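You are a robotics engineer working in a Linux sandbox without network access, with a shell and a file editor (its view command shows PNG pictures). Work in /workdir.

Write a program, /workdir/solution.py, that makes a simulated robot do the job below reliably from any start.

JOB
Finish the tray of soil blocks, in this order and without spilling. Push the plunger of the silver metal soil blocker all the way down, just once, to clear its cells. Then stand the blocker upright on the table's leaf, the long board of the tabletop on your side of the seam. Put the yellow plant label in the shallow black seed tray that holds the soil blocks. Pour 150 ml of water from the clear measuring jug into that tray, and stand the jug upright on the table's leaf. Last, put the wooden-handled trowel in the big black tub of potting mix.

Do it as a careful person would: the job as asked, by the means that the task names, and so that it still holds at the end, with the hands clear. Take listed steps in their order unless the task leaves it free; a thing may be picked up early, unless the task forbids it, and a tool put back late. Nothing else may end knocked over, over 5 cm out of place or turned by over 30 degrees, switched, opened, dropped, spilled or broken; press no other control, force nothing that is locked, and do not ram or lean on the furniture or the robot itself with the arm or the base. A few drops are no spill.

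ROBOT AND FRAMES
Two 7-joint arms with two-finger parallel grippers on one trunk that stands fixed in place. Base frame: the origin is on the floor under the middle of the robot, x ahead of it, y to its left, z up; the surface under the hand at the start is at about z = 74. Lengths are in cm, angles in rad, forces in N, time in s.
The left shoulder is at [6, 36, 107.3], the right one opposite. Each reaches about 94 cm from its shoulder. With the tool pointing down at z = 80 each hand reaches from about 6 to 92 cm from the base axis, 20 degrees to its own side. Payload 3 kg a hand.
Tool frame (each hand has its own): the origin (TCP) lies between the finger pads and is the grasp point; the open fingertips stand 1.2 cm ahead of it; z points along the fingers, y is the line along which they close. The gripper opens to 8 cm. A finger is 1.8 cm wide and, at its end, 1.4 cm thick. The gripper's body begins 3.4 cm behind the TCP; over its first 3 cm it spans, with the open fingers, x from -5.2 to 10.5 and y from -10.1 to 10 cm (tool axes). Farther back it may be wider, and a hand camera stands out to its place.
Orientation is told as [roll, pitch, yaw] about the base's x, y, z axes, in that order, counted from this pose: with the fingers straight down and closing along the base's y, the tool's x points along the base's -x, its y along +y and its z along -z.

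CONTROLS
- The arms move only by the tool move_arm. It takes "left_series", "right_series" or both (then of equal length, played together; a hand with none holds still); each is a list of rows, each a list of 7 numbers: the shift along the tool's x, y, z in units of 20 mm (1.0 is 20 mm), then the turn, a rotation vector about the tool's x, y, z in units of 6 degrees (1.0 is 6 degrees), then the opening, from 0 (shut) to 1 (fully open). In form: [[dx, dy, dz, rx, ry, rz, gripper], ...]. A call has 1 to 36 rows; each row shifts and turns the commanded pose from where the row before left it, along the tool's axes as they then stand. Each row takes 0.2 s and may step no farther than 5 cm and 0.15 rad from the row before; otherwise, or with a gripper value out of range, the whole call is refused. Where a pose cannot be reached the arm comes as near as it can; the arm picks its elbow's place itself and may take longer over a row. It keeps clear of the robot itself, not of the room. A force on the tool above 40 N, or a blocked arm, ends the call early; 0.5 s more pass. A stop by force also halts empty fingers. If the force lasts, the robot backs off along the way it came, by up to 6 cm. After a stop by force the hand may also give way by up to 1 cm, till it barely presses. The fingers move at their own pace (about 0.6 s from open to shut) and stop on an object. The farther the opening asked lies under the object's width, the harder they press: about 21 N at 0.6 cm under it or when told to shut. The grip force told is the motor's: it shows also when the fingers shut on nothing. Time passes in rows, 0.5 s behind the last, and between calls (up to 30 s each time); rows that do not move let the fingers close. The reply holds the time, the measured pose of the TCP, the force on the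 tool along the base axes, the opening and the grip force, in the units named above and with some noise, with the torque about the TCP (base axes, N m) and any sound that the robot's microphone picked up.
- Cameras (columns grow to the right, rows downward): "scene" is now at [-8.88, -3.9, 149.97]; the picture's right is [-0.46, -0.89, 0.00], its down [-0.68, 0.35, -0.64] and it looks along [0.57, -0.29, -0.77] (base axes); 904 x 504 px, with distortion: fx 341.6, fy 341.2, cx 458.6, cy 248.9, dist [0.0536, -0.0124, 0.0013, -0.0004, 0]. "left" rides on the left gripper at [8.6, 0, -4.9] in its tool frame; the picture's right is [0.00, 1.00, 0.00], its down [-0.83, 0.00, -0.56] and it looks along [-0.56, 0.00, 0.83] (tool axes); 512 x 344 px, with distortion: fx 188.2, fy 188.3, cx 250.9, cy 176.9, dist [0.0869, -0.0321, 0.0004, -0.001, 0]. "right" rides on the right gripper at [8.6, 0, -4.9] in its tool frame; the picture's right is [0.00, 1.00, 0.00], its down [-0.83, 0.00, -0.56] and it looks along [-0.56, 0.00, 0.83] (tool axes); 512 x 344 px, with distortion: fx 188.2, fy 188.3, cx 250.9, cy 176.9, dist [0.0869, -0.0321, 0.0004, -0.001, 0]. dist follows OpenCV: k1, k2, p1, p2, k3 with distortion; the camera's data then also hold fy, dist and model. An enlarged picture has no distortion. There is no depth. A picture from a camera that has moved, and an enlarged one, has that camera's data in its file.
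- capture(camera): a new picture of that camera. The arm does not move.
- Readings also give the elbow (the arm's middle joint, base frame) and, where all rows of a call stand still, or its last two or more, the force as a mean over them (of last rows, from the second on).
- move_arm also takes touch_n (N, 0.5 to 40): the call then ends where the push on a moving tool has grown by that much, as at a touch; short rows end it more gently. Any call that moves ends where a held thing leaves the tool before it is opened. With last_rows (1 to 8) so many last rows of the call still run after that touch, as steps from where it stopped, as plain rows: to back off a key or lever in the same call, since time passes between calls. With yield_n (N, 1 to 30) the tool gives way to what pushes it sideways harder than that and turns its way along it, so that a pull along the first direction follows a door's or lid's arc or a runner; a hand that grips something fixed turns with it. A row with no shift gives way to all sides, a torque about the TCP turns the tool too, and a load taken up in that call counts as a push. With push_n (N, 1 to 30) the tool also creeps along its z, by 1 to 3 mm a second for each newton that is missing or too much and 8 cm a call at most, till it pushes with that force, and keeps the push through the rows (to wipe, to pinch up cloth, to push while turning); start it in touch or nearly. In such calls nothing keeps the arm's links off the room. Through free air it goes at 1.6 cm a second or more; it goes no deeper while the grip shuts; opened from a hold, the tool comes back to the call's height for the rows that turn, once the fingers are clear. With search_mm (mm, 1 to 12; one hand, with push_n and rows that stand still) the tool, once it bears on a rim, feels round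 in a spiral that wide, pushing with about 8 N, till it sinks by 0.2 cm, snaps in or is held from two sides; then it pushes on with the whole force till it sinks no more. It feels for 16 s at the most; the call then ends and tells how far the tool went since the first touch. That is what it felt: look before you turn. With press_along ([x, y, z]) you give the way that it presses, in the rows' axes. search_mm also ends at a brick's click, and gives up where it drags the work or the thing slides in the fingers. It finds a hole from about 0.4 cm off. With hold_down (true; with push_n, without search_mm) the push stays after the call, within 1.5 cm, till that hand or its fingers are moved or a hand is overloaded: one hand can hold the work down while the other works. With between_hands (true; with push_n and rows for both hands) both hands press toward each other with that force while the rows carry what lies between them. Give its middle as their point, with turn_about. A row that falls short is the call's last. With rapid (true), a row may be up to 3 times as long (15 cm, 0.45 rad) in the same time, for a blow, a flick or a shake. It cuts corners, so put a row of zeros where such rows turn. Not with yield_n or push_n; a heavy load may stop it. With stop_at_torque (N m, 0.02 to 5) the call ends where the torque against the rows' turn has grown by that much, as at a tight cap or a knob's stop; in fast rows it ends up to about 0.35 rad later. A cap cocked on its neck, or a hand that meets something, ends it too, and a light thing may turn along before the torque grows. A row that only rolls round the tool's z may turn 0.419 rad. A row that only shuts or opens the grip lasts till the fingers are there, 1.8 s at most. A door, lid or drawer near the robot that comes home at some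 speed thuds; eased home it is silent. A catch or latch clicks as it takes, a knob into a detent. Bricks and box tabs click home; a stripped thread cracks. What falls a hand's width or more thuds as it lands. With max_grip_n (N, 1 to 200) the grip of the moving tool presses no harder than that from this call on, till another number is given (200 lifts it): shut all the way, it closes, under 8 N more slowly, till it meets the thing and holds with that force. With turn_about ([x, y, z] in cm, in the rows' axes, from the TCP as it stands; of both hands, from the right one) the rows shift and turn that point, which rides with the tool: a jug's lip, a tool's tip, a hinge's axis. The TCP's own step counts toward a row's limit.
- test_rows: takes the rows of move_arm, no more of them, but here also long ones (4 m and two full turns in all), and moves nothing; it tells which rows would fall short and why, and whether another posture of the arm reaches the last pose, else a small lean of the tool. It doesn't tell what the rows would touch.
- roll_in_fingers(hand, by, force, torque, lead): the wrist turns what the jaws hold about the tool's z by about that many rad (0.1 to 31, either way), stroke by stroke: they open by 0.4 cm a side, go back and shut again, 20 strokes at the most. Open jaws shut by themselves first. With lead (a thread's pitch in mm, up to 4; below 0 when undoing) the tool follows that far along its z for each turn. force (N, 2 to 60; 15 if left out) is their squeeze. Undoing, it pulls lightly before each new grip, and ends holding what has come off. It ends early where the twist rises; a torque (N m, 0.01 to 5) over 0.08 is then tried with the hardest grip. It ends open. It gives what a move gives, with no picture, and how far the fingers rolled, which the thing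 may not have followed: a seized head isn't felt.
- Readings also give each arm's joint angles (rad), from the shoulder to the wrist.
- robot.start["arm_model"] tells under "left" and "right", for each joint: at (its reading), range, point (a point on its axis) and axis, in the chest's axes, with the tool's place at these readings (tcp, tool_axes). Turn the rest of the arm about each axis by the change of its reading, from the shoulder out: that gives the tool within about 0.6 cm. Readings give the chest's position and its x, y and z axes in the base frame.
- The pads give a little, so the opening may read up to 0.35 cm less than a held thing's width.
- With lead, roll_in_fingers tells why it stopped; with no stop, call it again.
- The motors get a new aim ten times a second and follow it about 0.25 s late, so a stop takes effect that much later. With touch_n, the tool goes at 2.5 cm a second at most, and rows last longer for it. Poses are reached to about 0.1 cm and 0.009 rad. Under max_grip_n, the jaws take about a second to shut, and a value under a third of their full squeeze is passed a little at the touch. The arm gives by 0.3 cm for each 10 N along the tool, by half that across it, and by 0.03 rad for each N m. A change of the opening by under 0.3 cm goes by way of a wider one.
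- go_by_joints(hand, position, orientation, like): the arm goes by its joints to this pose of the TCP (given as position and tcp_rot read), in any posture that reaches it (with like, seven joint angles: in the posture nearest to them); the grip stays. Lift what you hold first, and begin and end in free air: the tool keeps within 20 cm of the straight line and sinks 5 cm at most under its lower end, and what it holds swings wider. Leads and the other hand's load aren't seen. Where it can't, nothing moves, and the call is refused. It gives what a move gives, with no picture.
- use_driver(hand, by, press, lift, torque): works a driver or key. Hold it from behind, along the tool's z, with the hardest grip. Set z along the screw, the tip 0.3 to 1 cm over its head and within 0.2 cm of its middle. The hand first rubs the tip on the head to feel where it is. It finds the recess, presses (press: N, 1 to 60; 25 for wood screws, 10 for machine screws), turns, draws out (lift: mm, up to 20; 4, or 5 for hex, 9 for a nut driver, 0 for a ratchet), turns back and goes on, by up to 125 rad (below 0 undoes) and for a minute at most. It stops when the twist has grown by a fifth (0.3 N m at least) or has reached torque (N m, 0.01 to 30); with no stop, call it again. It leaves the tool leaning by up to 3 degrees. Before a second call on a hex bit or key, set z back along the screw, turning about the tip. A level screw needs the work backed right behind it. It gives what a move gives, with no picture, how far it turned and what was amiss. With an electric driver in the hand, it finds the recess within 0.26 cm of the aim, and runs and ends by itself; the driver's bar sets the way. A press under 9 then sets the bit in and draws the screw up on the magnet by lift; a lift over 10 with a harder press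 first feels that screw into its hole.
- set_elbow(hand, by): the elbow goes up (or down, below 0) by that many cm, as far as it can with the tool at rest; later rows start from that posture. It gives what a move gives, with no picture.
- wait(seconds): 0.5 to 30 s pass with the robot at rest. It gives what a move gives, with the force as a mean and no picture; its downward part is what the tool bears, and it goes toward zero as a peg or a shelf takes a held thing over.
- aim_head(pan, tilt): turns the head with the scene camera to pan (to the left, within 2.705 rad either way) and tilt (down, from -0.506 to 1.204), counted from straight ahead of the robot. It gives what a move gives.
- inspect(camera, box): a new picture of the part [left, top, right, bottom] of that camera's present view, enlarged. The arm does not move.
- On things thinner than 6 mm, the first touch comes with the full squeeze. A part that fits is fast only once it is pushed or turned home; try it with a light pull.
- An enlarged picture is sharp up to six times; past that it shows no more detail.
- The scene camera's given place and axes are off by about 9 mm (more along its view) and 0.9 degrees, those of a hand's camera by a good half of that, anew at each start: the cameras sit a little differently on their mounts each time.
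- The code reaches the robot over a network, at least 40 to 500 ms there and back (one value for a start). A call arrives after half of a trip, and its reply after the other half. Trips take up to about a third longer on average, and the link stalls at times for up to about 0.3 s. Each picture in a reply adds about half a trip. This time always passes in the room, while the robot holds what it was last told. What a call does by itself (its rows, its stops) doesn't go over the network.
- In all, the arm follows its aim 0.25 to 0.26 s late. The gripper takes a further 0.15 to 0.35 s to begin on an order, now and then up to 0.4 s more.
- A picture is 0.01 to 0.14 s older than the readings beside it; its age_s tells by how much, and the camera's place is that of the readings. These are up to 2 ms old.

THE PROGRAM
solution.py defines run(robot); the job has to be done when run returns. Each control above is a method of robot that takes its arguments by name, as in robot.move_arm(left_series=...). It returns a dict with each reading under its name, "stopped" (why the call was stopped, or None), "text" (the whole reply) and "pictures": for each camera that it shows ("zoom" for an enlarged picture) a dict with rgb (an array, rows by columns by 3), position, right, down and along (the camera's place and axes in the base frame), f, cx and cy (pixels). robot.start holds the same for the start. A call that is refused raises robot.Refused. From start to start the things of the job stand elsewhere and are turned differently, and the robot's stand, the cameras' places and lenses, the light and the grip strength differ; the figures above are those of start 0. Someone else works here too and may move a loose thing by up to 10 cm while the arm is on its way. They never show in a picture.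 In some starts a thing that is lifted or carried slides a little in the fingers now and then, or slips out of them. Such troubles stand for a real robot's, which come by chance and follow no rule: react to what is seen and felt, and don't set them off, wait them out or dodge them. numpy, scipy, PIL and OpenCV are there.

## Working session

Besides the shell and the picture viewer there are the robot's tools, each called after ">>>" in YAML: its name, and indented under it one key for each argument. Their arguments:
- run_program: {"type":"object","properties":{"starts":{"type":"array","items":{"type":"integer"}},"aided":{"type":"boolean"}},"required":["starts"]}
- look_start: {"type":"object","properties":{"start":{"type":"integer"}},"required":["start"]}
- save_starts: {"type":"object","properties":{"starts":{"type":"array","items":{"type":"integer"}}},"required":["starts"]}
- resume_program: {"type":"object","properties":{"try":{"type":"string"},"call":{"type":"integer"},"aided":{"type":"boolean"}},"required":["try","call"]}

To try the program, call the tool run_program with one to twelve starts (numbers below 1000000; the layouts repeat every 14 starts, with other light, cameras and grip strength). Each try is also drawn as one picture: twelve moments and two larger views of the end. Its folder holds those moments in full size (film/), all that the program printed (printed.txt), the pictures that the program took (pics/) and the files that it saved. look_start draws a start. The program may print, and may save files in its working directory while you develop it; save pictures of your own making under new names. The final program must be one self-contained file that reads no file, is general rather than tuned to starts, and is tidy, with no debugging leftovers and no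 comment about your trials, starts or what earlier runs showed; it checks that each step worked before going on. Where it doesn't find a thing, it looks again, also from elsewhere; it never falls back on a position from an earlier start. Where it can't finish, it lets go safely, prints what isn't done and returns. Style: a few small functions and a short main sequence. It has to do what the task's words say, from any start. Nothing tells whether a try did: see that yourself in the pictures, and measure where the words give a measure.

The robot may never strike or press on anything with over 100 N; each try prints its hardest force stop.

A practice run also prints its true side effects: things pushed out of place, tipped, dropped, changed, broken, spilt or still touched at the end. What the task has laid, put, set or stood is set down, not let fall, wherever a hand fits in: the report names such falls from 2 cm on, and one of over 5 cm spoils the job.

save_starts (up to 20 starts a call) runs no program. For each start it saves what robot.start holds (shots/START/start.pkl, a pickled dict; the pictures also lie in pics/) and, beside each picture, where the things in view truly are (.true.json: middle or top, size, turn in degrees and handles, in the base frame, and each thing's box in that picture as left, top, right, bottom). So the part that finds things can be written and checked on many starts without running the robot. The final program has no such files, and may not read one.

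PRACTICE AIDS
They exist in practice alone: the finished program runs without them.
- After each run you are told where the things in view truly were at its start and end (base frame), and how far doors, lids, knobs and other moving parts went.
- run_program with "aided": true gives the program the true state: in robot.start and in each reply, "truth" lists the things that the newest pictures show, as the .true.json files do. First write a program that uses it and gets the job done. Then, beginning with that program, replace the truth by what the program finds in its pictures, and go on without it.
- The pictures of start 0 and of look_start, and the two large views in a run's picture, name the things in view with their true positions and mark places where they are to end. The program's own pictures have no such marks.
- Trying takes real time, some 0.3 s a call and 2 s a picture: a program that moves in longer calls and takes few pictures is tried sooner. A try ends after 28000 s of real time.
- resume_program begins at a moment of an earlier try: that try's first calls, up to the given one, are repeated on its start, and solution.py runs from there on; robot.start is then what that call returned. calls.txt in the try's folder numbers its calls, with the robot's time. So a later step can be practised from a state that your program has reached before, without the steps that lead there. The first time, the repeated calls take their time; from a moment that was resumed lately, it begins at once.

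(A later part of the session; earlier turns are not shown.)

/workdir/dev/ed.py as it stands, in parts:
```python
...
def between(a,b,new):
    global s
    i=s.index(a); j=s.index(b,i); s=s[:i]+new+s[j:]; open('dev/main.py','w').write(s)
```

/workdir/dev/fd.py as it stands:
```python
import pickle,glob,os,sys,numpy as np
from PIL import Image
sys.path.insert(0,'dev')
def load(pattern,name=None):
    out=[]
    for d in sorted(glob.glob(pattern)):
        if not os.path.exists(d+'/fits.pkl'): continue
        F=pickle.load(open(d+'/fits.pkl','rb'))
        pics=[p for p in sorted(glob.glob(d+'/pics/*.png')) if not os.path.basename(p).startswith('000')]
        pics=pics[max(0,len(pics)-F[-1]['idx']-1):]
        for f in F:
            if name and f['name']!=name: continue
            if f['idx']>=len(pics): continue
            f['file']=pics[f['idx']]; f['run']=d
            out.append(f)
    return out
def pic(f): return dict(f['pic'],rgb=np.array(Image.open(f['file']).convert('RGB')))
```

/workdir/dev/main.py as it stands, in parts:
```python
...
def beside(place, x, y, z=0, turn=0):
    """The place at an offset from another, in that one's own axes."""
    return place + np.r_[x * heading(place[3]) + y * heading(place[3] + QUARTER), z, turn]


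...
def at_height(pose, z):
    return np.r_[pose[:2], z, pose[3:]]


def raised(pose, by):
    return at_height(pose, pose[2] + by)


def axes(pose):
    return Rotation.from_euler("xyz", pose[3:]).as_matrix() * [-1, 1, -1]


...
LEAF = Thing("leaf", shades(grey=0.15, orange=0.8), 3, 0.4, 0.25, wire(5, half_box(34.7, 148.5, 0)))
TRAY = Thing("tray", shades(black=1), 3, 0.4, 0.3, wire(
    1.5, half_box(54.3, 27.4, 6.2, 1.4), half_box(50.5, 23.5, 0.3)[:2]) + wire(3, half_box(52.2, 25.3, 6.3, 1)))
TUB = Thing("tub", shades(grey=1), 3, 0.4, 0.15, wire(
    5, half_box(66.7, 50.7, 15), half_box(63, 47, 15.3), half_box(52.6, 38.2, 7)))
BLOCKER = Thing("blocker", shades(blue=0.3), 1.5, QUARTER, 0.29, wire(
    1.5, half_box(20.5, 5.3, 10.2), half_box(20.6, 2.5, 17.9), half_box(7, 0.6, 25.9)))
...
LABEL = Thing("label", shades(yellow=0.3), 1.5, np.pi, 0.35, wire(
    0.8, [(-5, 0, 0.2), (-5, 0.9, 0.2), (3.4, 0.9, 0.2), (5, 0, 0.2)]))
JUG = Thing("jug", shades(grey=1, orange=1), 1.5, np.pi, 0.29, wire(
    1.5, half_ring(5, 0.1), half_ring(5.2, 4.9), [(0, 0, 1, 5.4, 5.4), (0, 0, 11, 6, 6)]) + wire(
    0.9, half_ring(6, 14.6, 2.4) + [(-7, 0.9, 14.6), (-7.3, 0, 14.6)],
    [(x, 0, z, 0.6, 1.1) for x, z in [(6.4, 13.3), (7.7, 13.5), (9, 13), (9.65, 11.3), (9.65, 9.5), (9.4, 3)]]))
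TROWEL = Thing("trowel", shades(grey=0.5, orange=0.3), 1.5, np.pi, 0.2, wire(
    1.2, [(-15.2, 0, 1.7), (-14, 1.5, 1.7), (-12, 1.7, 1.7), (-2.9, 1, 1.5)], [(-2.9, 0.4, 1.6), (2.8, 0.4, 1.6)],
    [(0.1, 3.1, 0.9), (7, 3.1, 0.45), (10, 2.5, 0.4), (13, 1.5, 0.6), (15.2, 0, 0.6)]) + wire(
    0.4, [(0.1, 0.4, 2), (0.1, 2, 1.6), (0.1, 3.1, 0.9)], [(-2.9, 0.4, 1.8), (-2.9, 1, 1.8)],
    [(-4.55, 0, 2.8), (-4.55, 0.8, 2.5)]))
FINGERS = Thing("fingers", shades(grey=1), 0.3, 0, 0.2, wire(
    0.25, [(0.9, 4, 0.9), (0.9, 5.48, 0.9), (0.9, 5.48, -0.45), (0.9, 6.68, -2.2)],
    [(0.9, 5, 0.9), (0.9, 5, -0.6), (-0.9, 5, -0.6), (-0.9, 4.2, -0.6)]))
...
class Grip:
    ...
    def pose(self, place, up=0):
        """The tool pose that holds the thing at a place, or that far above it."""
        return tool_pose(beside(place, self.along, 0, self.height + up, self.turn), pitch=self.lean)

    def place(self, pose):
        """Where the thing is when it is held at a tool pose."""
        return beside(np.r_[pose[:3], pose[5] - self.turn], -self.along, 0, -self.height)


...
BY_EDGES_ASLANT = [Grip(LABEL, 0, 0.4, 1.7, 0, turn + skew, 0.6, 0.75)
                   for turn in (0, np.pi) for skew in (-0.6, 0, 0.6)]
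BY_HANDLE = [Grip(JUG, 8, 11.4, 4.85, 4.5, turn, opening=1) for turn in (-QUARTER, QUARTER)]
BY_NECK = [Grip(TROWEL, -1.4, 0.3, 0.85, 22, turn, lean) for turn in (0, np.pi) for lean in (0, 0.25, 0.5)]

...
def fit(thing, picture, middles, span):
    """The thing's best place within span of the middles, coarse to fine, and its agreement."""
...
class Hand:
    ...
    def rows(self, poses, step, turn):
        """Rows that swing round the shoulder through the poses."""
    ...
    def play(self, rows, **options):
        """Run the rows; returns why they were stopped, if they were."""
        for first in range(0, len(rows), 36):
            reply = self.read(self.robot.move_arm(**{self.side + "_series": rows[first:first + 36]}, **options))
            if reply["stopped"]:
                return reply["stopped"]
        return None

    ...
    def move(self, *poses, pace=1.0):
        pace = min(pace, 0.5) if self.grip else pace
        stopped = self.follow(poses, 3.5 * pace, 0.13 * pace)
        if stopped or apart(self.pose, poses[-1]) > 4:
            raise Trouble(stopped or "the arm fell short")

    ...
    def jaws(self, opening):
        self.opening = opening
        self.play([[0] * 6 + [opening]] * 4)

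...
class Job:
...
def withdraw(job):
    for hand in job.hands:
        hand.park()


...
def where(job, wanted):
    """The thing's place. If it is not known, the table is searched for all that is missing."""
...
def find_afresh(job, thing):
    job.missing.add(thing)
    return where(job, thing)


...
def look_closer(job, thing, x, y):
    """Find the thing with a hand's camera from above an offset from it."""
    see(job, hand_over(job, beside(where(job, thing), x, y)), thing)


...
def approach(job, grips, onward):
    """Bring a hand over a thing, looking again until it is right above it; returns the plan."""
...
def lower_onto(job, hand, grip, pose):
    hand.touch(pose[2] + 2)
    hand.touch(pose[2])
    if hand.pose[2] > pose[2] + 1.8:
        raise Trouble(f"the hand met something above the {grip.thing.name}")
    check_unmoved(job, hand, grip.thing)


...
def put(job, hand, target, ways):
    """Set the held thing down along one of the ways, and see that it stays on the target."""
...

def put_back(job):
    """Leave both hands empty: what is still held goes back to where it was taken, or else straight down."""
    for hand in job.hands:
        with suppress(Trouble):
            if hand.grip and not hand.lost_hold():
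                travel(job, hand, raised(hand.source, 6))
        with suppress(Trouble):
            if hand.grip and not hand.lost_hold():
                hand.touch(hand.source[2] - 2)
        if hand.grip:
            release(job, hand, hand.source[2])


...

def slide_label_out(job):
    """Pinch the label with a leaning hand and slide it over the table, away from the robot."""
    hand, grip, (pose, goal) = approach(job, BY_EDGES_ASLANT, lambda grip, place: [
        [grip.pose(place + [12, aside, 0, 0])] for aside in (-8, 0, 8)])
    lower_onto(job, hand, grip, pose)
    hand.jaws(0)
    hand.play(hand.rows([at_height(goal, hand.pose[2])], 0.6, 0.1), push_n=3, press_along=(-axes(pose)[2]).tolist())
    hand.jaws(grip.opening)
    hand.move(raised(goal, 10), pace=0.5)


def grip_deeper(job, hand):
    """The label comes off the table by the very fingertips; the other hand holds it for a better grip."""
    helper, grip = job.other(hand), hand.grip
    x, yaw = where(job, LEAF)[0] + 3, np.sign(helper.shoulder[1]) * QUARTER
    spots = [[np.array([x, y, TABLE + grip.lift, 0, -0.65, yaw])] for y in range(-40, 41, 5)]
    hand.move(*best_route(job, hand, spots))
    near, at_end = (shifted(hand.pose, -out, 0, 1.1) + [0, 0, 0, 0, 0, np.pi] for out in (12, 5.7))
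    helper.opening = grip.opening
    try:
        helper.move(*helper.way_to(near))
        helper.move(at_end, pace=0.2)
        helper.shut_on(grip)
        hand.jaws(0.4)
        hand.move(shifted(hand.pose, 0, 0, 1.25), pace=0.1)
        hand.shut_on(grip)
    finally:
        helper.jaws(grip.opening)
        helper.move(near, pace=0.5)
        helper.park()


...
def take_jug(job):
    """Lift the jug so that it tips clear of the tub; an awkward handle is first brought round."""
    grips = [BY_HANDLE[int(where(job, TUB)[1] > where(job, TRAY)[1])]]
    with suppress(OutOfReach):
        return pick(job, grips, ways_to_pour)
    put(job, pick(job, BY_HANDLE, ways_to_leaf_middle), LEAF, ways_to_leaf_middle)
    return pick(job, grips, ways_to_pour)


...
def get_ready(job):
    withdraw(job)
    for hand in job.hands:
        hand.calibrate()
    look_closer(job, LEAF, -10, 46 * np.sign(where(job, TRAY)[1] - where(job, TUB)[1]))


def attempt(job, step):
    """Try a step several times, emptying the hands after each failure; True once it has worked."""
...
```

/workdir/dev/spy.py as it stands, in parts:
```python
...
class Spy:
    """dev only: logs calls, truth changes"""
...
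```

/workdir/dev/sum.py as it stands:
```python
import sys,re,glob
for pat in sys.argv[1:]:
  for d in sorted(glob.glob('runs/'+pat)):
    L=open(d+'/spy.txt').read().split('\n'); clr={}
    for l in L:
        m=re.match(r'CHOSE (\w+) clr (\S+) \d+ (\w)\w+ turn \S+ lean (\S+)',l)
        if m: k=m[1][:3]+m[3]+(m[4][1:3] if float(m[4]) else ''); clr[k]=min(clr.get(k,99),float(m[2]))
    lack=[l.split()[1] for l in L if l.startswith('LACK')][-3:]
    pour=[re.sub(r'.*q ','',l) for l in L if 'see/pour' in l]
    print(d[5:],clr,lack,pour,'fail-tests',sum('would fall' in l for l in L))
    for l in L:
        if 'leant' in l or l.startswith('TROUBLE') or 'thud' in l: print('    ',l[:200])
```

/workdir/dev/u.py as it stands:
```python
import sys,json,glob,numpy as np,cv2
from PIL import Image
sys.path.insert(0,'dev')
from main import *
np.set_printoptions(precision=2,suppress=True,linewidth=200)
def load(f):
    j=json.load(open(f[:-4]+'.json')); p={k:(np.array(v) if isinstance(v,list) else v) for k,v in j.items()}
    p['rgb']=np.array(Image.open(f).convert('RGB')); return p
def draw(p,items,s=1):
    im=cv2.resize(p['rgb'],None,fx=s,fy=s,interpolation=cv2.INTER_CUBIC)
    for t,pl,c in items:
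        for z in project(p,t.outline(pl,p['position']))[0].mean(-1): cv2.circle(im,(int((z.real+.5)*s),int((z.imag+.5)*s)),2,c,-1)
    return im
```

```bash
cd /workdir; cat > dev/t10.py <<'E'
import sys,time,inspect; sys.path.insert(0,'dev')
import fd, main as M
from u import *
cv2.setNumThreads(1)
exec(inspect.getsource(M.fit).replace('2.1',sys.argv[1]),M.__dict__)
TH={t.name:t for t in (LEAF,TRAY,TUB,BLOCKER,LABEL,JUG,TROWEL,FINGERS)}; R={}
for pat in ('022_start12*','028_*','031_*'):
  for f in fd.load('runs/'+pat):
    if f['who'].startswith('check'): continue
    name=f['name']; p,s=M.fit(TH[name],fd.pic(f),f['middles'],f['span']); t=f['true'] if f['true'] is not None else f['place']; per=2*np.pi if name in('jug','trowel') else np.pi
    e=np.r_[p[:2]-t[:2],np.degrees((p[3]-t[3]+per/2)%per-per/2)]
    if np.hypot(*e[:2])>5 or abs(e[2])>10 or s<f['score']-.03: print(f['file'][5:],name,f['who'],e,'%.2f was %.2f'%(s,f['score']))
    else: R.setdefault((name,f['who'][:7]),[]).append((s,*e))
for k,v in sorted(R.items()): v=np.array(v); print(*k,len(v),'q',np.percentile(v[:,0],[0,50]),'max',abs(v[:,1:]).max(0))
E
export OMP_NUM_THREADS=1; python3 dev/t10.py 1.4 > /tmp/a.txt & python3 dev/t10.py 0.9 > /tmp/b.txt; wait; cat /tmp/a.txt; echo; grep png /tmp/b.txt
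```

```text
022_start127/pics/009_scene.png leaf where/find_afresh [-1.12  2.5  -0.54] 0.48 was 0.52
022_start128/pics/009_scene.png trowel where/find_afresh [ 17.51 118.64 -34.88] 0.27 was 0.31
022_start129/pics/129_left.png tray see/pour [13.03 -0.99 -0.51] 0.27 was 0.27
031_start143/pics/009_scene.png leaf where/find_afresh [ 1.44  8.28 -1.52] 0.39 was 0.39
031_start145/pics/009_scene.png leaf where/find_afresh [-0.19  5.12 -2.71] 0.41 was 0.41
031_start145/pics/009_scene.png tub where/find_afresh [-1.73  5.26  0.03] 0.27 was 0.27
blocker see/app 30 q [0.37 0.47] max [0.41 0.15 0.94]
blocker see/put 8 q [0.42 0.45] max [0.5  0.19 1.05]
blocker where/f 27 q [0.34 0.44] max [3.41 2.71 1.29]
fingers calibra 30 q [0.53 0.63] max [0. 0. 0.]
jug see/app 12 q [0.49 0.52] max [0.41 0.19 1.96]
jug see/put 9 q [0.42 0.47] max [0.31 0.24 1.29]
jug where/f 33 q [0.44 0.47] max [1.79 2.98 2.06]
label see/app 12 q [0.75 0.77] max [0.17 0.17 1.14]
label see/put 9 q [0.74 0.76] max [0.13 0.23 0.84]
label where/f 36 q [0.6  0.62] max [1.67 2.77 1.78]
leaf where/f 12 q [0.34 0.43] max [2.72 4.09 2.28]
tray see/loo 19 q [0.46 0.55] max [0.55 0.63 0.79]
tray see/pou 8 q [0.4  0.43] max [0.45 0.23 0.79]
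tray where/f 15 q [0.47 0.54] max [2.55 2.95 1.59]
trowel see/app 12 q [0.52 0.59] max [0.12 0.21 0.75]
trowel see/put 8 q [0.62 0.64] max [0.27 0.22 0.49]
trowel where/f 22 q [0.42 0.46] max [2.13 3.82 2.81]
tub see/loo 8 q [0.3  0.32] max [0.3  0.65 0.67]
tub where/f 14 q [0.3  0.39] max [3.64 2.5  2.14]

022_start127/pics/009_scene.png leaf where/find_afresh [-1.12  2.5  -0.54] 0.48 was 0.52
022_start128/pics/009_scene.png trowel where/find_afresh [ 17.51 118.64 -34.88] 0.27 was 0.31
022_start129/pics/129_left.png tray see/pour [13.03 -0.99 -0.51] 0.27 was 0.27
031_start143/pics/009_scene.png leaf where/find_afresh [ 1.44  8.28 -1.52] 0.39 was 0.39
031_start145/pics/009_scene.png leaf where/find_afresh [-0.19  5.12 -2.71] 0.41 was 0.41
031_start145/pics/009_scene.png tub where/find_afresh [-1.73  5.26  0.03] 0.27 was 0.27
```

```bash
cd /workdir; cat > /tmp/e.py <<'E'
import sys; sys.path.insert(0,'dev'); from ed import *
between('        ranked = places','    in_view =','''        best, steps, grid = places[np.argsort(-scores)[:keep]], steps / 2, grid[abs(grid).max(1) <= 1]
''')
E
python3 /tmp/e.py; cat > dev/t11.py <<'E'
import sys; sys.path.insert(0,'dev')
from l1 import *
cv2.setNumThreads(1)
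th={'t':TROWEL,'j':JUG}[sys.argv[1]]; R=[]
for n,p,tr in D:
    f=fit(th,p,tr+[0,38 if th is JUG else 20,0,0],(21,40 if th is JUG else 58,0,np.pi))[1]
    t=fit(th,p,tr+[-3,-53 if th is TROWEL else -28,0,0],(9,9 if th is TROWEL else 20,0,np.pi))[1]
    R.append((f,t,n))
R=np.array(R); print(th.name,'false',np.sort(R[:,0])[-8:],'true',R[np.argsort(R[:,1])[:8],1:].T)
E
export OMP_NUM_THREADS=1; python3 dev/t11.py t & python3 dev/t11.py j; wait
```

```text
trowel false [0.27 0.27 0.27 0.27 0.27 0.27 0.28 0.28] true [[  0.42   0.42   0.44   0.44   0.44   0.44   0.44   0.44]
 [145.   119.   129.   160.   132.   138.   114.   156.  ]]
jug false [0.26 0.26 0.26 0.27 0.27 0.28 0.28 0.29] true [[  0.42   0.45   0.45   0.46   0.46   0.46   0.47   0.47]
 [134.   113.   141.   129.   149.   157.   142.   143.  ]]
```

```bash
cd /workdir; cat > /tmp/e.py <<'E'
import sys; sys.path.insert(0,'dev'); from ed import *
rep('orange=1), 1.5, np.pi, 0.29,','orange=1), 1.5, np.pi, 0.32,')
rep('orange=0.3), 1.5, np.pi, 0.2,','orange=0.3), 1.5, np.pi, 0.32,')
E
python3 /tmp/e.py; ./mk
```

```text
(no output)
```

>>> run_program:
  starts: [163,161,165,128,152]
  aided: true

```text
start 163: the program ran to its end; ended at 615 s after 238 calls; force stops 0; side effects: none; picture: runs/036_start163/film.png
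truly, at the start (base frame, cm): soil blocker plunger middle [69.4, 11.8, 85.1], slid to -0.0 (shut 0.0, open 5.3); soil blocker middle [69.3, 11.8, 83.2], turned -180.0 degrees; table leaf top [35.0, 30.0, 74.0], turned 180.0 degrees; plant label middle [42.2, 26.1, 74.1], turned -116.0 degrees; seed tray middle [81.3, 11.0, 77.2], turned 176.0 degrees; measuring jug middle [32.4, -8.9, 81.2], turned -59.0 degrees; garden trowel middle [33.1, -24.7, 74.6], turned -90.0 degrees; mixing tub middle [79.9, -24.5, 81.8], turned 178.0 degrees
truly, at the end (base frame, cm): soil blocker plunger middle [34.7, 74.1, 84.7], slid to -0.0 (shut 0.0, open 5.3); soil blocker middle [34.6, 74.1, 82.7], turned -180.0 degrees; table leaf top [35.0, 30.0, 74.0], turned 180.0 degrees; plant label middle [67.6, 8.1, 74.5], turned -94.0 degrees; seed tray middle [81.3, 11.0, 77.2], turned 176.0 degrees; measuring jug middle [36.4, -1.5, 81.2], turned -33.0 degrees; garden trowel middle [33.1, -24.7, 74.6], turned -90.0 degrees; mixing tub middle [79.9, -24.5, 81.8], turned 178.0 degrees
truly, parts that move: soil blocker plunger slides from 0 (shut) to 53 (open) mm: -0 at the start, -0 to 53 on the way, -0 at the end
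lay_label: the label slipped out
water_tray: the jug slipped out
water_tray: the hand met something above the jug
water_tray: the hand met something above the jug
water_tray: the hand met something above the jug
water_tray: the hand met something above the jug
water_tray: the hand met something above the jug
water_tray: the hand met something above the jug
water_tray: the hand met something above the jug
water_tray: the hand met something above the jug
water_tray: the hand met something above the jug
Not done: water_tray, lay_trowel

start 161: the program ran to its end; ended at 609 s after 174 calls; force stops 0; side effects: none; picture: runs/036_start161/film.png
truly, at the start (base frame, cm): soil blocker plunger middle [69.4, 11.8, 85.1], slid to -0.0 (shut 0.0, open 5.3); soil blocker middle [69.3, 11.8, 83.2], turned -180.0 degrees; table leaf top [35.0, 30.0, 74.0], turned -180.0 degrees; plant label middle [48.1, 33.3, 74.1], turned 174.0 degrees; seed tray middle [81.3, 11.0, 77.2], turned 176.0 degrees; measuring jug middle [29.2, -9.1, 81.2], turned -10.0 degrees; garden trowel middle [33.1, -24.7, 74.6], turned -90.0 degrees; mixing tub middle [79.9, -24.5, 81.8], turned 178.0 degrees
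truly, at the end (base frame, cm): soil blocker plunger middle [34.4, 74.0, 84.7], slid to -0.0 (shut 0.0, open 5.3); soil blocker middle [34.3, 74.0, 82.7], turned -179.0 degrees; table leaf top [35.0, 30.0, 74.0], turned -180.0 degrees; seed tray middle [81.3, 11.0, 77.2], turned 176.0 degrees; measuring jug middle [36.6, 45.5, 81.2], turned 31.0 degrees; garden trowel middle [70.3, -24.4, 82.9], turned -92.0 degrees; mixing tub middle [79.9, -24.5, 81.8], turned 178.0 degrees
truly, parts that move: soil blocker plunger slides from 0 (shut) to 53 (open) mm: -0 at the start, -0 to 53 on the way, -0 at the end
All done.

start 165: the program ran to its end; ended at 664 s after 204 calls; force stops 0; side effects: none; picture: runs/036_start165/film.png
truly, at the start (base frame, cm): soil blocker plunger middle [69.4, 21.8, 85.1], slid to -0.0 (shut 0.0, open 5.3); soil blocker middle [69.3, 21.8, 83.2], turned -180.0 degrees; table leaf top [35.0, 40.0, 74.0], turned -180.0 degrees; plant label middle [22.7, 23.3, 74.1], turned 72.0 degrees; seed tray middle [81.3, 21.0, 77.2], turned 176.0 degrees; measuring jug middle [26.5, 1.3, 81.2], turned 121.0 degrees; garden trowel middle [33.1, -14.7, 74.6], turned -90.0 degrees; mixing tub middle [79.9, -14.5, 81.8], turned 178.0 degrees
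truly, at the end (base frame, cm): soil blocker plunger middle [44.3, 84.1, 84.7], slid to -0.0 (shut 0.0, open 5.3); soil blocker middle [44.3, 84.1, 82.7], turned 180.0 degrees; table leaf top [35.0, 40.0, 74.0], turned -180.0 degrees; seed tray middle [81.4, 21.0, 77.2], turned 176.0 degrees; measuring jug middle [45.0, 55.2, 81.2], turned 32.0 degrees; garden trowel middle [70.8, -14.2, 83.0], turned -92.0 degrees; mixing tub middle [79.9, -14.5, 81.8], turned 178.0 degrees
truly, parts that move: soil blocker plunger slides from 0 (shut) to 53 (open) mm: -0 at the start, -0 to 53 on the way, -0 at the end
All done.

start 128: the program ran to its end; ended at 611 s after 188 calls; force stops 0; side effects: none; picture: runs/036_start128/film.png
truly, at the start (base frame, cm): soil blocker plunger middle [74.4, 11.8, 85.1], slid to -0.0 (shut 0.0, open 5.3); soil blocker middle [74.3, 11.8, 83.2], turned -180.0 degrees; table leaf top [40.0, 30.0, 74.0], turned 180.0 degrees; plant label middle [42.5, 42.6, 74.1], turned -55.0 degrees; seed tray middle [86.3, 11.0, 77.2], turned 176.0 degrees; measuring jug middle [33.1, -7.5, 81.2], turned 0.0 degrees; garden trowel middle [38.1, -24.7, 74.6], turned -90.0 degrees; mixing tub middle [84.9, -24.5, 81.8], turned 178.0 degrees
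truly, at the end (base frame, cm): soil blocker plunger middle [40.1, 74.2, 84.7], slid to -0.0 (shut 0.0, open 5.3); soil blocker middle [40.0, 74.2, 82.7], turned 180.0 degrees; table leaf top [40.0, 30.0, 74.0], turned 180.0 degrees; seed tray middle [86.3, 11.0, 77.2], turned 176.0 degrees; measuring jug middle [42.1, 45.4, 81.2], turned 36.0 degrees; garden trowel middle [76.3, -24.4, 83.0], turned -91.0 degrees; mixing tub middle [84.9, -24.5, 81.8], turned 178.0 degrees
truly, parts that move: soil blocker plunger slides from 0 (shut) to 53 (open) mm: -0 at the start, -0 to 53 on the way, -0 at the end
lay_label: the label is no longer under the fingers
All done.

start 152: the program ran to its end; ended at 614 s after 188 calls; force stops 0; side effects: none; picture: runs/036_start152/film.png
truly, at the start (base frame, cm): soil blocker plunger middle [69.4, 11.8, 85.1], slid to -0.0 (shut 0.0, open 5.3); soil blocker middle [69.3, 11.8, 83.2], turned -180.0 degrees; table leaf top [35.0, 30.0, 74.0], turned 180.0 degrees; plant label middle [47.3, 40.0, 74.1], turned -150.0 degrees; seed tray middle [81.3, 11.0, 77.2], turned 176.0 degrees; measuring jug middle [31.1, 8.3, 81.2], turned -95.0 degrees; garden trowel middle [33.1, -24.7, 74.6], turned -90.0 degrees; mixing tub middle [79.9, -24.5, 81.8], turned 178.0 degrees
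truly, at the end (base frame, cm): soil blocker plunger middle [34.9, 74.9, 84.7], slid to -0.0 (shut 0.0, open 5.3); soil blocker middle [34.9, 74.9, 82.7], turned -180.0 degrees; table leaf top [35.0, 30.0, 74.0], turned 180.0 degrees; seed tray middle [81.3, 11.0, 77.2], turned 176.0 degrees; measuring jug middle [36.1, 46.0, 81.2], turned 32.0 degrees; garden trowel middle [70.4, -24.5, 82.9], turned -92.0 degrees; mixing tub middle [79.9, -24.5, 81.8], turned 178.0 degrees
truly, parts that move: soil blocker plunger slides from 0 (shut) to 53 (open) mm: -0 at the start, -0 to 53 on the way, -0 at the end
lay_label: the label is no longer under the fingers
All done.
```

```bash
cd /workdir; python3 dev/sum.py '036_*' | uniq -c | cut -c1-200; grep -h "has_fallen\|look_closer leaf\|lower_onto trowel\|lower_onto jug" runs/036_*/spy.txt | awk '{printf "%s %s ", $2,$3; for(i=4;i<=NF;i++) if($i=="q") {printf "%s ", $(i+1); if($3=="leaf") for(j=i+3;j<NF;j++) printf "%s ",$j}; printf "; "; if($3=="trowel") print ""}' | sed -e 's/has_fallen.stand_blocker blocker/HF/g' -e 's/check_unmoved.lower_onto//g' -e 's/see.look_closer//'
```

```text
      1 036_start128 {'blol': 5.0, 'labl': 2.1, 'jugl': 2.5, 'tror': 5.0} ['13.9', '-3.4', '5.8'] ['0.43 err [ 0.32 -0.15 -0.36] 0.7s'] fail-tests 0
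      1      TROUBLE Trouble('the label is no longer under the fingers')
      1 036_start152 {'blol': 5.0, 'labl': 2.1, 'jugl': 1.8, 'tror.2': 4.5} ['25.6', '-0.9', '-0.9'] ['0.45 err [-0.18  0.29 -0.18] 0.6s'] fail-tests 0
      1      TROUBLE Trouble('the label is no longer under the fingers')
      1 036_start161 {'blol': 5.0, 'labl': 2.1, 'jugl': 0.2, 'tror.2': 4.8} ['6.3', '-1.9', '-4.9'] ['0.42 err [-0.55 -0.04  0.27] 0.6s'] fail-tests 0
      1 036_start163 {'blol': 5.0, 'labl': 2.0, 'jugl': -0.5, 'jugr': -0.5} [] [] fail-tests 0
      1      TROUBLE Trouble('the label slipped out')
      1      TROUBLE Trouble('the jug slipped out')
      9      TROUBLE Trouble('the hand met something above the jug')
      1 036_start165 {'blol': 5.0, 'labr.6': 1.0, 'labl': 2.1, 'jugl': 1.4, 'tror': 5.0} ['12.4', '2.2', '-7.0'] ['0.45 err [-0.78  0.1   0.02] 0.6s'] fail-tests 7
 leaf 0.67 [0.19 0.12 0.22] ; HF 0.42 ; HF 0.20 ; HF 0.38 ; HF 0.20 ;  jug 0.37 ;  trowel 0.38 ; 
 leaf 0.69 [-0.81 0.88 0.11] ; HF 0.44 ; HF 0.22 ; HF 0.38 ; HF 0.21 ;  jug 0.45 ;  trowel 0.42 ; 
 leaf 0.69 [-0.06 0.22 0.98] ; HF 0.37 ; HF 0.21 ; HF 0.40 ; HF 0.21 ;  jug 0.39 ;  trowel 0.44 ; 
 leaf 0.65 [-0.34 0.22 0.22] ; HF 0.43 ; HF 0.22 ; HF 0.37 ; HF 0.22 ;  jug 0.38 ; see/look_closer leaf 0.53 [8.19 0.06 0.11] ; HF 0.45 ; HF 0.23 ; HF 0.38 ; HF 0.20 ;  jug 0.45 ;  trowel 0.34 ; 
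```

```bash
cd /workdir; ./sp 036_start163 "STEP water_tray" XXXX 175 | sed -n '8,48p'; grep "see/approach jug" runs/036_start163/spy.txt | cut -c1-120
```

```text
CHOSE jug clr -0.5 4 left turn -1.57 lean 0.00 [ 35.91 -14.19  95.9    0.     0.    -2.59] [71.12 13.4  97.1   1.22  0.   -0.95] r [58 58 58 58 35 45 73 71 70 68] tw [-0.8 0.2
  #120 move l 276.9 [35.95 -14.23 95.97] [-0.00 0.0 -2.59] [-0.4 -0.7 1.0] gap 7.99 0.0 q [0.8 0.2 0.2 2.1 -0.1 0.8 -1.5] 
  #121 move l 284.7 [36.03 -14.26 87.31] [-0.00 0.0 -2.59] [-0.1 -0.2 -0.1] gap 7.99 0.0 q [0.9 0.4 0.2 2.1 -0.1 0.7 -1.5] 
  #122 move l 292.5 [36.05 -14.26 85.53] [-0.00 0.0 -2.59] [0.2 0.2 0.3] gap 7.99 0.0 q [0.9 0.4 0.2 2.1 -0.1 0.6 -1.5] 
FIT check_unmoved/lower_onto jug [31.66 -7.45 74.   -1.02] q 0.38 err [ 0.13 -0.01  0.35] 0.1s
  #124 move l 294.6 [36.01 -14.22 85.57] [-0.00 0.0 -2.59] [-1.06 0.79 0.77] gap 4.85 24.9 q [0.9 0.4 0.2 2.1 -0.1 0.6 -1.5] 
  #125 move l 296.6 [36.0 -14.25 88.89] [0.00 -0.00 -2.59] [-0.6 1.3 -4.3] gap 4.79 23.1 q [0.8 0.4 0.2 2.1 -0.1 0.7 -1.5] 
      TRUE measuring jug [32.8 -9.0 84.2] -61.0 2
  #126 move l 297.6 [35.84 -14.12 89.84] [0.00 0.0 -2.59] [-0.2 0.1 -5.8] gap 4.79 23.3 q [0.8 0.3 0.2 2.1 -0.1 0.7 -1.5] 
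      TRUE measuring jug [32.7 -8.9 85.2] -61.0 2
CHOSE jug clr 1.8 2 left turn -1.57 lean 0.00 [38.03 20.5  89.9   0.    0.   -0.95] [71.12 13.4  97.1   1.22  0.   -0.95] r [35 45 73 71 70 68] tw [0.3 0.2] 0.0s
  #128 move l 300.8 [40.61 2.25 89.9] [0.00 -0.00 -1.85] [-0.6 0.3 -0.2] gap 0.01 19.9 q [0.7 0.1 0.1 2.5 -0.0 0.6 -1.1] stopped in row 13 (left hand): the held thing left the
      TRUE measuring jug [36.4 -1.5 81.2] -33.0 0
TROUBLE Trouble('the jug slipped out')
  #129 move l 302.9 [40.59 2.21 89.9] [0.00 -0.00 -1.85] [-0.22 -0.23 0.0] gap 7.93 0.0 q [0.7 0.1 0.1 2.5 -0.0 0.6 -1.1] 
  #130 move l 304.7 [40.61 2.26 93.43] [0.00 -0.00 -1.85] [0.9 -0.2 -1.8] gap 7.93 0.0 q [0.7 0.0 0.1 2.4 -0.0 0.7 -1.1] 
  #131 move l 306.1 [40.56 2.22 99.99] [0.00 -0.00 -1.85] [-0.2 0.2 1.1] gap 7.93 0.0 q [0.7 -0.1 0.1 2.4 0.0 0.8 -1.1] 
  #132 move l 310.6 [48.07 52.03 120.03] [0.00 -0.00 0.0] [-0.1 -0.2 -0.1] gap 7.93 0.1 q [0.1 -0.4 -0.4 2.1 -0.1 1.4 -0.2] 
  #133 go_b l 311.4 [47.99 51.99 120.04] [0.00 -0.00 -0.00] [-0.3 0.3 1.0] gap 7.93 0.2 q [0.1 -0.4 -0.4 2.1 -0.1 1.4 -0.2] 
FIT where/find_afresh jug [34.63 -1.29 74.   -0.59] q 0.47 err [-0.35 -0.71 -0.63] 8.2s
CHOSE jug clr -0.5 4 left turn -1.57 lean 0.00 [41.29 -5.72 95.9   0.    0.   -2.16] [71.12 13.4  97.1   1.22  0.   -0.95] r [54 54 54 54 35 45 73 71 70 68] tw [-0.5 0.2] 0.0s
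  #137 move l 326.6 [41.27 -5.85 96.2] [0.0 -0.00 -2.15] [-0.6 0.0 0.9] gap 7.93 0.1 q [0.7 0.1 0.2 2.2 -0.0 0.8 -1.3] 
FIT see/approach jug [35.14 -0.4  74.   -0.56] q 0.54 err [0.17 0.18 1.04] 1.0s
CHOSE jug clr -0.5 4 left turn -1.57 lean 0.00 [41.93 -4.63 95.9   0.    0.   -2.13] [71.12 13.4  97.1   1.22  0.   -0.95] r [54 54 54 54 35 45 73 71 70 68] tw [-0.5 0.2] 0.0s
  #140 move l 328.6 [41.88 -4.64 95.87] [0.0 -0.00 -2.12] [-0.2 0.2 0.7] gap 7.93 0.0 q [0.7 0.1 0.2 2.2 -0.0 0.8 -1.3] 
  #141 move l 335.7 [41.9 -4.65 88.65] [0.0 -0.00 -2.12] [-1.7 0.0 -0.8] gap 7.95 0.2 q [0.8 0.3 0.1 2.3 -0.0 0.6 -1.3] stopped in row 32 (left hand): the force on the tool ch
  #142 move l 337.0 [41.89 -4.67 88.62] [0.00 -0.00 -2.12] [-0.3 0.7 -0.2] gap 7.96 0.1 q [0.8 0.3 0.1 2.3 -0.0 0.6 -1.3] stopped in row 4 (left hand): the force on the tool c
TROUBLE Trouble('the hand met something above the jug')
  #143 move l 343.3 [48.01 51.82 120.28] [0.01 0.00 0.00] [-0.2 0.2 0.6] gap 7.99 0.0 q [0.1 -0.4 -0.4 2.1 -0.1 1.4 -0.2] 
  #144 go_b l 344.1 [47.99 51.98 119.99] [0.00 0.0 0.00] [-0.7 0.1 -0.5] gap 7.99 0.1 q [0.1 -0.4 -0.4 2.1 -0.1 1.4 -0.2] 
FIT where/find_afresh jug [34.63 -1.29 74.   -0.59] q 0.47 err [-0.35 -0.71 -0.63] 7.4s
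CHOSE jug clr -0.5 4 left turn -1.57 lean 0.00 [41.29 -5.72 95.9   0.    0.   -2.16] [71.12 13.4  97.1   1.22  0.   -0.95] r [54 54 54 54 35 45 73 71 70 68] tw [-0.5 0.2] 0.0s
  #148 move l 358.4 [41.14 -5.79 96.01] [0.00 0.00 -2.16] [-0.5 0.4 0.9] gap 7.99 0.0 q [0.7 0.1 0.2 2.2 -0.0 0.8 -1.3] 
FIT see/approach jug [35.19 -0.44 74.   -0.57] q 0.53 err [0.22 0.13 0.21] 1.1s
CHOSE jug clr -0.5 4 left turn -1.57 lean 0.00 [41.91 -4.78 95.9   0.    0.   -2.14] [71.12 13.4  97.1   1.22  0.   -0.95] r [54 54 54 54 35 45 73 71 70 68] tw [-0.5 0.2] 0.0s
  #151 move l 360.3 [41.89 -4.86 95.92] [-0.00 -0.00 -2.14] [-0.2 0.2 0.2] gap 7.99 0.0 q [0.7 0.1 0.2 2.2 -0.0 0.8 -1.3] 
  #152 move l 367.3 [41.91 -4.78 88.67] [-0.00 -0.00 -2.14] [-0.4 -0.4 0.8] gap 7.98 0.0 q [0.8 0.3 0.1 2.2 -0.0 0.6 -1.3] stopped in row 32 (left hand): the force on the tool
  #153 move l 368.6 [41.89 -4.8 88.59] [-0.00 -0.00 -2.14] [-0.3 0.2 -0.9] gap 7.96 0.1 q [0.8 0.3 0.1 2.2 -0.0 0.6 -1.3] stopped in row 4 (left hand): the force on the tool c
TROUBLE Trouble('the hand met something above the jug')
  #154 move l 374.8 [47.94 52.04 119.88] [-0.00 0.00 0.00] [-0.5 -0.4 -0.1] gap 7.94 0.0 q [0.1 -0.4 -0.4 2.1 -0.1 1.4 -0.2] 
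  #155 go_b l 375.6 [47.97 52.01 119.98] [-0.00 0.00 0.0] [-0.4 -0.1 0.7] gap 7.94 0.1 q [0.1 -0.4 -0.4 2.1 -0.1 1.4 -0.2] 
FIT see/approach jug [31.75 -7.36 74.   -1.02] q 0.52 err [0.23 0.08 0.35] 1.1s
FIT see/approach jug [35.14 -0.4  74.   -0.56] q 0.54 err [0.17 0.18 1.04] 1.0s
FIT see/approach jug [35.19 -0.44 74.   -0.57] q 0.53 err [0.22 0.13 0.21] 1.1s
FIT see/approach jug [35.19 -0.4  74.   -0.57] q 0.54 err [0.22 0.18 0.21] 1.0s
FIT see/approach jug [35.14 -0.44 74.   -0.57] q 0.52 err [0.17 0.13 0.62] 0.9s
FIT see/approach jug [35.24 -0.44 74.   -0.59] q 0.55 err [ 0.26  0.13 -0.63] 1.0s
FIT see/approach jug [35.14 -0.68 74.   -0.57] q 0.58 err [ 0.17 -0.11  0.21] 1.1s
FIT see/approach jug [35.14 -0.68 74.   -0.57] q 0.57 err [ 0.17 -0.11  0.62] 1.3s
FIT see/approach jug [35.19 -0.68 74.   -0.57] q 0.58 err [ 0.22 -0.11  0.21] 1.1s
FIT see/approach jug [35.19 -0.4  74.   -0.57] q 0.54 err [0.22 0.18 0.21] 1.2s
```

```bash
cd /workdir; python3 - <<'E'
import sys; sys.path.insert(0,'dev')
import fd
from u import *
f=[f for f in fd.load('runs/036_start165','leaf')][1]
ims=[draw(fd.pic(f),[(LEAF,f['place'],(255,0,0)),(LEAF,f['true'],(0,255,0))])]
J=[f for f in fd.load('runs/036_start163','jug') if f['who']=='see/approach']
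for f in J[1:3]: ims.append(draw(fd.pic(f),[(JUG,f['place'],(255,0,0))]))
Image.fromarray(np.hstack(ims)).save('/tmp/a.png')
E
```

```text
(no output)
```

View /tmp/a.png

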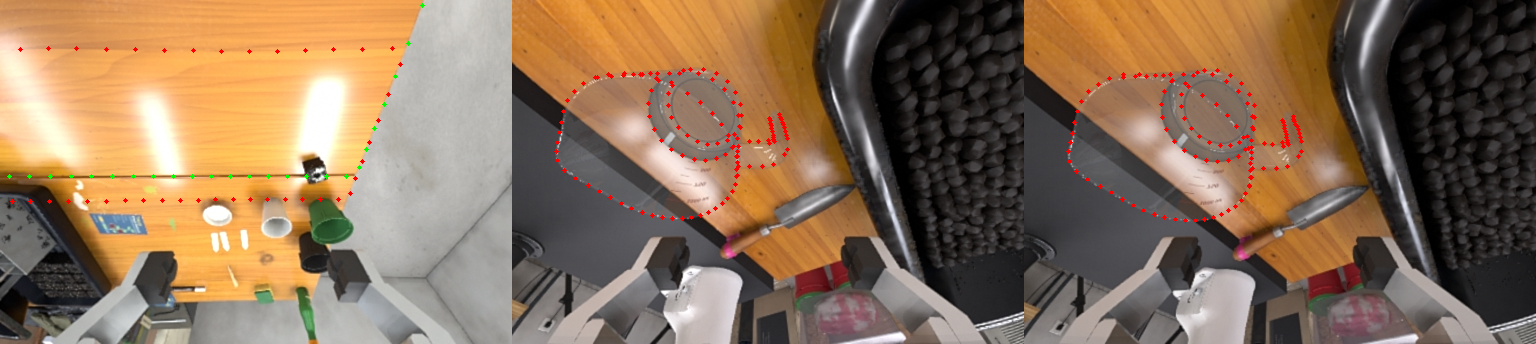

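```bash
cd /workdir; cat > /tmp/e.py <<'E'
import sys; sys.path.insert(0,'dev'); from ed import *
rep('look_closer(job, LEAF, -10, 46 *','look_closer(job, LEAF, -20, 54 *')
rep('''BY_NECK = [''','''ACROSS_HANDLE = [Grip(JUG, 8.6, 12.9, 2.2, 0, turn) for turn in (0, np.pi)]
BY_NECK = [''')
between('def slide_label_out','def grip_deeper','')
rep('''def put_back(job):''','''def slide(job, grips, spots, pressing):
    """Pinch a thing that cannot be lifted where it is, and slide it over the table to one of the spots."""
    with suppress(Trouble):
        hand, grip, (pose, goal) = approach(job, grips, lambda grip, place: [
            [grip.pose(np.r_[spot[:2], place[2:]])] for spot in spots])
        lower_onto(job, hand, grip, pose)
        hand.jaws(0)
        push = dict(push_n=3, press_along=(-axes(pose)[2]).tolist()) if pressing else {}
        hand.play(hand.rows([at_height(goal, hand.pose[2])], 0.6, 0.1), **push)
        hand.jaws(grip.opening)
        hand.move(raised(hand.pose, 9), pace=0.5)
    find_afresh(job, grips[0].thing)


def put_back(job):''')
rep('''        with suppress(Trouble):
            slide_label_out(job)
        find_afresh(job, LABEL)
''','''        slide(job, BY_EDGES_ASLANT, [place + [12, aside, 0, 0] for aside in (-8, 0, 8)], pressing=True)
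''')
rep('''    """Lift the jug so that it tips clear of the tub; an awkward handle is first brought round."""
''','''    """Lift the jug so that it tips clear of the tub; a handle that is hard to get at is first brought round."""
    if job.failed_grips:
        slide(job, ACROSS_HANDLE, [beside(where(job, LEAF), -3, y) for y in range(-16, 17, 8)], pressing=False)
''')
E
python3 /tmp/e.py; cat > dev/e18.py <<'E'
def run(robot):
    global SPY
    SPY=Spy(robot); job=Job(SPY); L,R=job.hands; L.posture=[0.257, -0.051, 0.084, 1.799, 0.003, 1.391, 0.339]
    if 3<L.gap<6:
        L.opening=0; L.move(at_height(L.pose,89.9),np.r_[40.61,2.25,89.9,0,0,-2.0],np.r_[40.61,2.25,88.9,0,0,-2.1],pace=.3)
    L.jaws(1)
    attempt(job,get_ready); attempt(job,water_tray); withdraw(job)
E
./mke e18
```

```text
(no output)
```

>>> resume_program:
  try: "036_start163"
  call: 124
  aided: true

```text
start 163: the program ran to its end; ended at 638 s after 68 calls; force stops 0; side effects: none; picture: runs/037_start163/film.png
truly, at the start (base frame, cm): soil blocker plunger middle [69.4, 11.8, 85.1], slid to -0.0 (shut 0.0, open 5.3); soil blocker middle [69.3, 11.8, 83.2], turned -180.0 degrees; table leaf top [35.0, 30.0, 74.0], turned 180.0 degrees; plant label middle [42.2, 26.1, 74.1], turned -116.0 degrees; seed tray middle [81.3, 11.0, 77.2], turned 176.0 degrees; measuring jug middle [32.4, -8.9, 81.2], turned -59.0 degrees; garden trowel middle [33.1, -24.7, 74.6], turned -90.0 degrees; mixing tub middle [79.9, -24.5, 81.8], turned 178.0 degrees
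truly, at the end (base frame, cm): soil blocker plunger middle [34.7, 74.1, 84.7], slid to -0.0 (shut 0.0, open 5.3); soil blocker middle [34.6, 74.1, 82.7], turned -180.0 degrees; table leaf top [35.0, 30.0, 74.0], turned 180.0 degrees; seed tray middle [81.3, 11.0, 77.2], turned 176.0 degrees; measuring jug middle [36.3, 45.2, 81.2], turned 35.0 degrees; garden trowel middle [33.1, -24.7, 74.6], turned -90.0 degrees; mixing tub middle [79.9, -24.5, 81.8], turned 178.0 degrees
truly, parts that move: soil blocker plunger slides from 0 (shut) to 53 (open) mm: -0 at the start, -0 to 53 on the way, -0 at the end
```

```bash
cd /workdir; grep "look_closer leaf" -B1 runs/037_start163/spy.txt | cut -c1-170;  ./sp 037_start163 "STEP water_tray" LACK 175 | sed -e 's/ q \[[^]]*\]//' | grep -v "go_b\|find_afresh label" | head -50
```

```text
  #10 move l 335.0 [15.91, 80.86, 109.87] [-0.004, 0.0, 0.002] [0.2, -0.5, 0.3] gap 7.97 0.0 q [-0.2, -0.6, -1.0, 2.3, -0.5, 1.3, -0.9] 
FIT see/look_closer leaf [36.81 28.12 74.    0.01] q 0.63 err [-0.44  0.12  0.33] 0.4s
STEP water_tray
  #12 move l 339.2 [47.99 51.92 120.05] [-0.00 0.0 0.00] [0.7 -0.6 0.1] gap 7.97 0.1 
FIT where/find_afresh jug [34.38 -1.69 74.   -0.72] q 0.53 err [-0.34 -0.9  -0.  ] 7.0s
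CHOSE jug clr -0.5 4 left turn -1.57 lean 0.00 [40.41 -6.94 95.9   0.    0.   -2.29] [70.5  12.15 97.1   1.22  0.   -1.08] r [55 55 55 55 36 46 73 72 70 68] tw [-0.6 0.1] 0.0s
  #17 move l 354.7 [40.07 -6.82 95.61] [-0.00 0.00 -2.29] [0.0 0.5 0.5] gap 7.97 0.0 
FIT see/approach jug [34.84 -0.75 74.   -0.74] q 0.52 err [ 0.13  0.03 -1.26] 1.1s
CHOSE jug clr -0.5 4 left turn -1.57 lean 0.00 [40.76 -6.13 95.9   0.    0.   -2.31] [70.5  12.15 97.1   1.22  0.   -1.08] r [54 54 54 54 36 46 73 72 70 68] tw [-0.6 0.1] 0.0s
  #20 move l 356.7 [40.87 -6.2 96.01] [0.00 -0.00 -2.31] [0.2 0.2 0.4] gap 7.97 0.1 
  #21 move l 364.5 [40.87 -6.13 87.31] [0.00 0.0 -2.30] [-0.3 -0.3 -0.6] gap 7.97 0.1 
  #22 move l 370.4 [40.85 -6.17 86.14] [0.00 0.0 -2.31] [-0.4 -0.3 0.6] gap 7.97 0.0 stopped in row 27 (left hand): the force on the tool cha
FIT check_unmoved/lower_onto jug [34.84 -0.84 74.   -0.74] q 0.44 err [ 0.13 -0.06 -1.26] 0.1s
  #24 move l 372.5 [40.82 -6.09 86.19] [0.0 -0.00 -2.31] [-0.28 0.27 1.93] gap 4.83 25.0 
  #25 move l 374.3 [40.84 -6.18 88.83] [0.00 0.0 -2.30] [0.8 0.2 -5.9] gap 4.8 23.6 
      TRUE measuring jug [36.3 -2.1 83.7] -42.0 1
  #26 move l 375.3 [40.73 -6.14 89.9] [-0.00 0.00 -2.31] [-0.4 -0.4 -5.5] gap 4.8 23.8 
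      TRUE measuring jug [36.2 -1.9 84.8] -43.0 1
CHOSE jug clr 2.2 2 left turn -1.57 lean 0.00 [37.87 17.86 89.9   0.    0.   -1.08] [70.5  12.15 97.1   1.22  0.   -1.08] r [36 46 73 72 70 68] tw [0.2 0.1] 0.0s
  #28 move l 383.1 [63.34 15.5 98.06] [0.24 -0.00 -1.07] [0.4 0.6 -5.1] gap 4.77 24.1 
      TRUE measuring jug [59.2 13.2 91.6] 28.0 15
  #29 move l 385.3 [76.41 15.5 100.15] [0.46 -0.00 -1.07] [0.3 0.1 -4.9] gap 4.77 23.4 
      TRUE measuring jug [73.6 14.0 92.8] 28.0 28
FIT see/pour tray [81.03 11.05 74.   -0.08] q 0.44 err [-0.27  0.05 -0.34] 0.6s
CHOSE jug clr 2.4 2 left turn -1.57 lean 0.00 [ 77.91  15.97 100.23   0.47   0.    -1.1 ] [71.84 12.86 97.1   1.22  0.   -1.1 ] r [74 73 71 69] tw [-0.0 0.0] 0.0s
  #32 move l 388.4 [76.24 15.09 97.63] [0.78 0.00 -1.09] [-0.5 -0.4 -4.6] gap 4.77 23.9 
      TRUE measuring jug [75.5 14.8 89.6] 26.0 46
LACK 148.0 tilt 45.4 full 5.03
```

```bash
cd /workdir; cat > dev/e18.py <<'E'
def run(robot):
    global SPY
    SPY=Spy(robot); job=Job(SPY); L,R=job.hands; L.posture=[0.257, -0.051, 0.084, 1.799, 0.003, 1.391, 0.339]
    if 3<L.gap<6:
        L.opening=0; L.move(at_height(L.pose,89.9),np.r_[41.5,-3,89.9,0,0,-1.75],pace=.3)
    L.jaws(.8); L.move(raised(L.pose,10),pace=.3); L.jaws(1)
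    def jug(job):
        find_afresh(job,JUG); put(job,take_jug(job),LEAF,ways_to_leaf_middle)
    attempt(job,get_ready); attempt(job,jug); withdraw(job)
E
./mke e18
```

```text
(no output)
```

>>> resume_program:
  try: "036_start163"
  call: 124
  aided: true

```text
start 163: the program ran to its end; ended at 482 s after 65 calls; force stops 0; side effects: none; picture: runs/038_start163/film.png
truly, at the start (base frame, cm): soil blocker plunger middle [69.4, 11.8, 85.1], slid to -0.0 (shut 0.0, open 5.3); soil blocker middle [69.3, 11.8, 83.2], turned -180.0 degrees; table leaf top [35.0, 30.0, 74.0], turned 180.0 degrees; plant label middle [42.2, 26.1, 74.1], turned -116.0 degrees; seed tray middle [81.3, 11.0, 77.2], turned 176.0 degrees; measuring jug middle [32.4, -8.9, 81.2], turned -59.0 degrees; garden trowel middle [33.1, -24.7, 74.6], turned -90.0 degrees; mixing tub middle [79.9, -24.5, 81.8], turned 178.0 degrees
truly, at the end (base frame, cm): soil blocker plunger middle [34.7, 74.1, 84.7], slid to -0.0 (shut 0.0, open 5.3); soil blocker middle [34.6, 74.1, 82.7], turned -180.0 degrees; table leaf top [35.0, 30.0, 74.0], turned 180.0 degrees; plant label middle [67.6, 8.1, 74.5], turned -94.0 degrees; seed tray middle [81.3, 11.0, 77.2], turned 176.0 degrees; measuring jug middle [36.5, 45.5, 81.2], turned 36.0 degrees; garden trowel middle [33.1, -24.7, 74.6], turned -90.0 degrees; mixing tub middle [79.9, -24.5, 81.8], turned 178.0 degrees
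truly, parts that move: soil blocker plunger slides from 0 (shut) to 53 (open) mm: -0 at the start, -0 to -0 on the way, -0 at the end
jug: the hand met something above the jug
```

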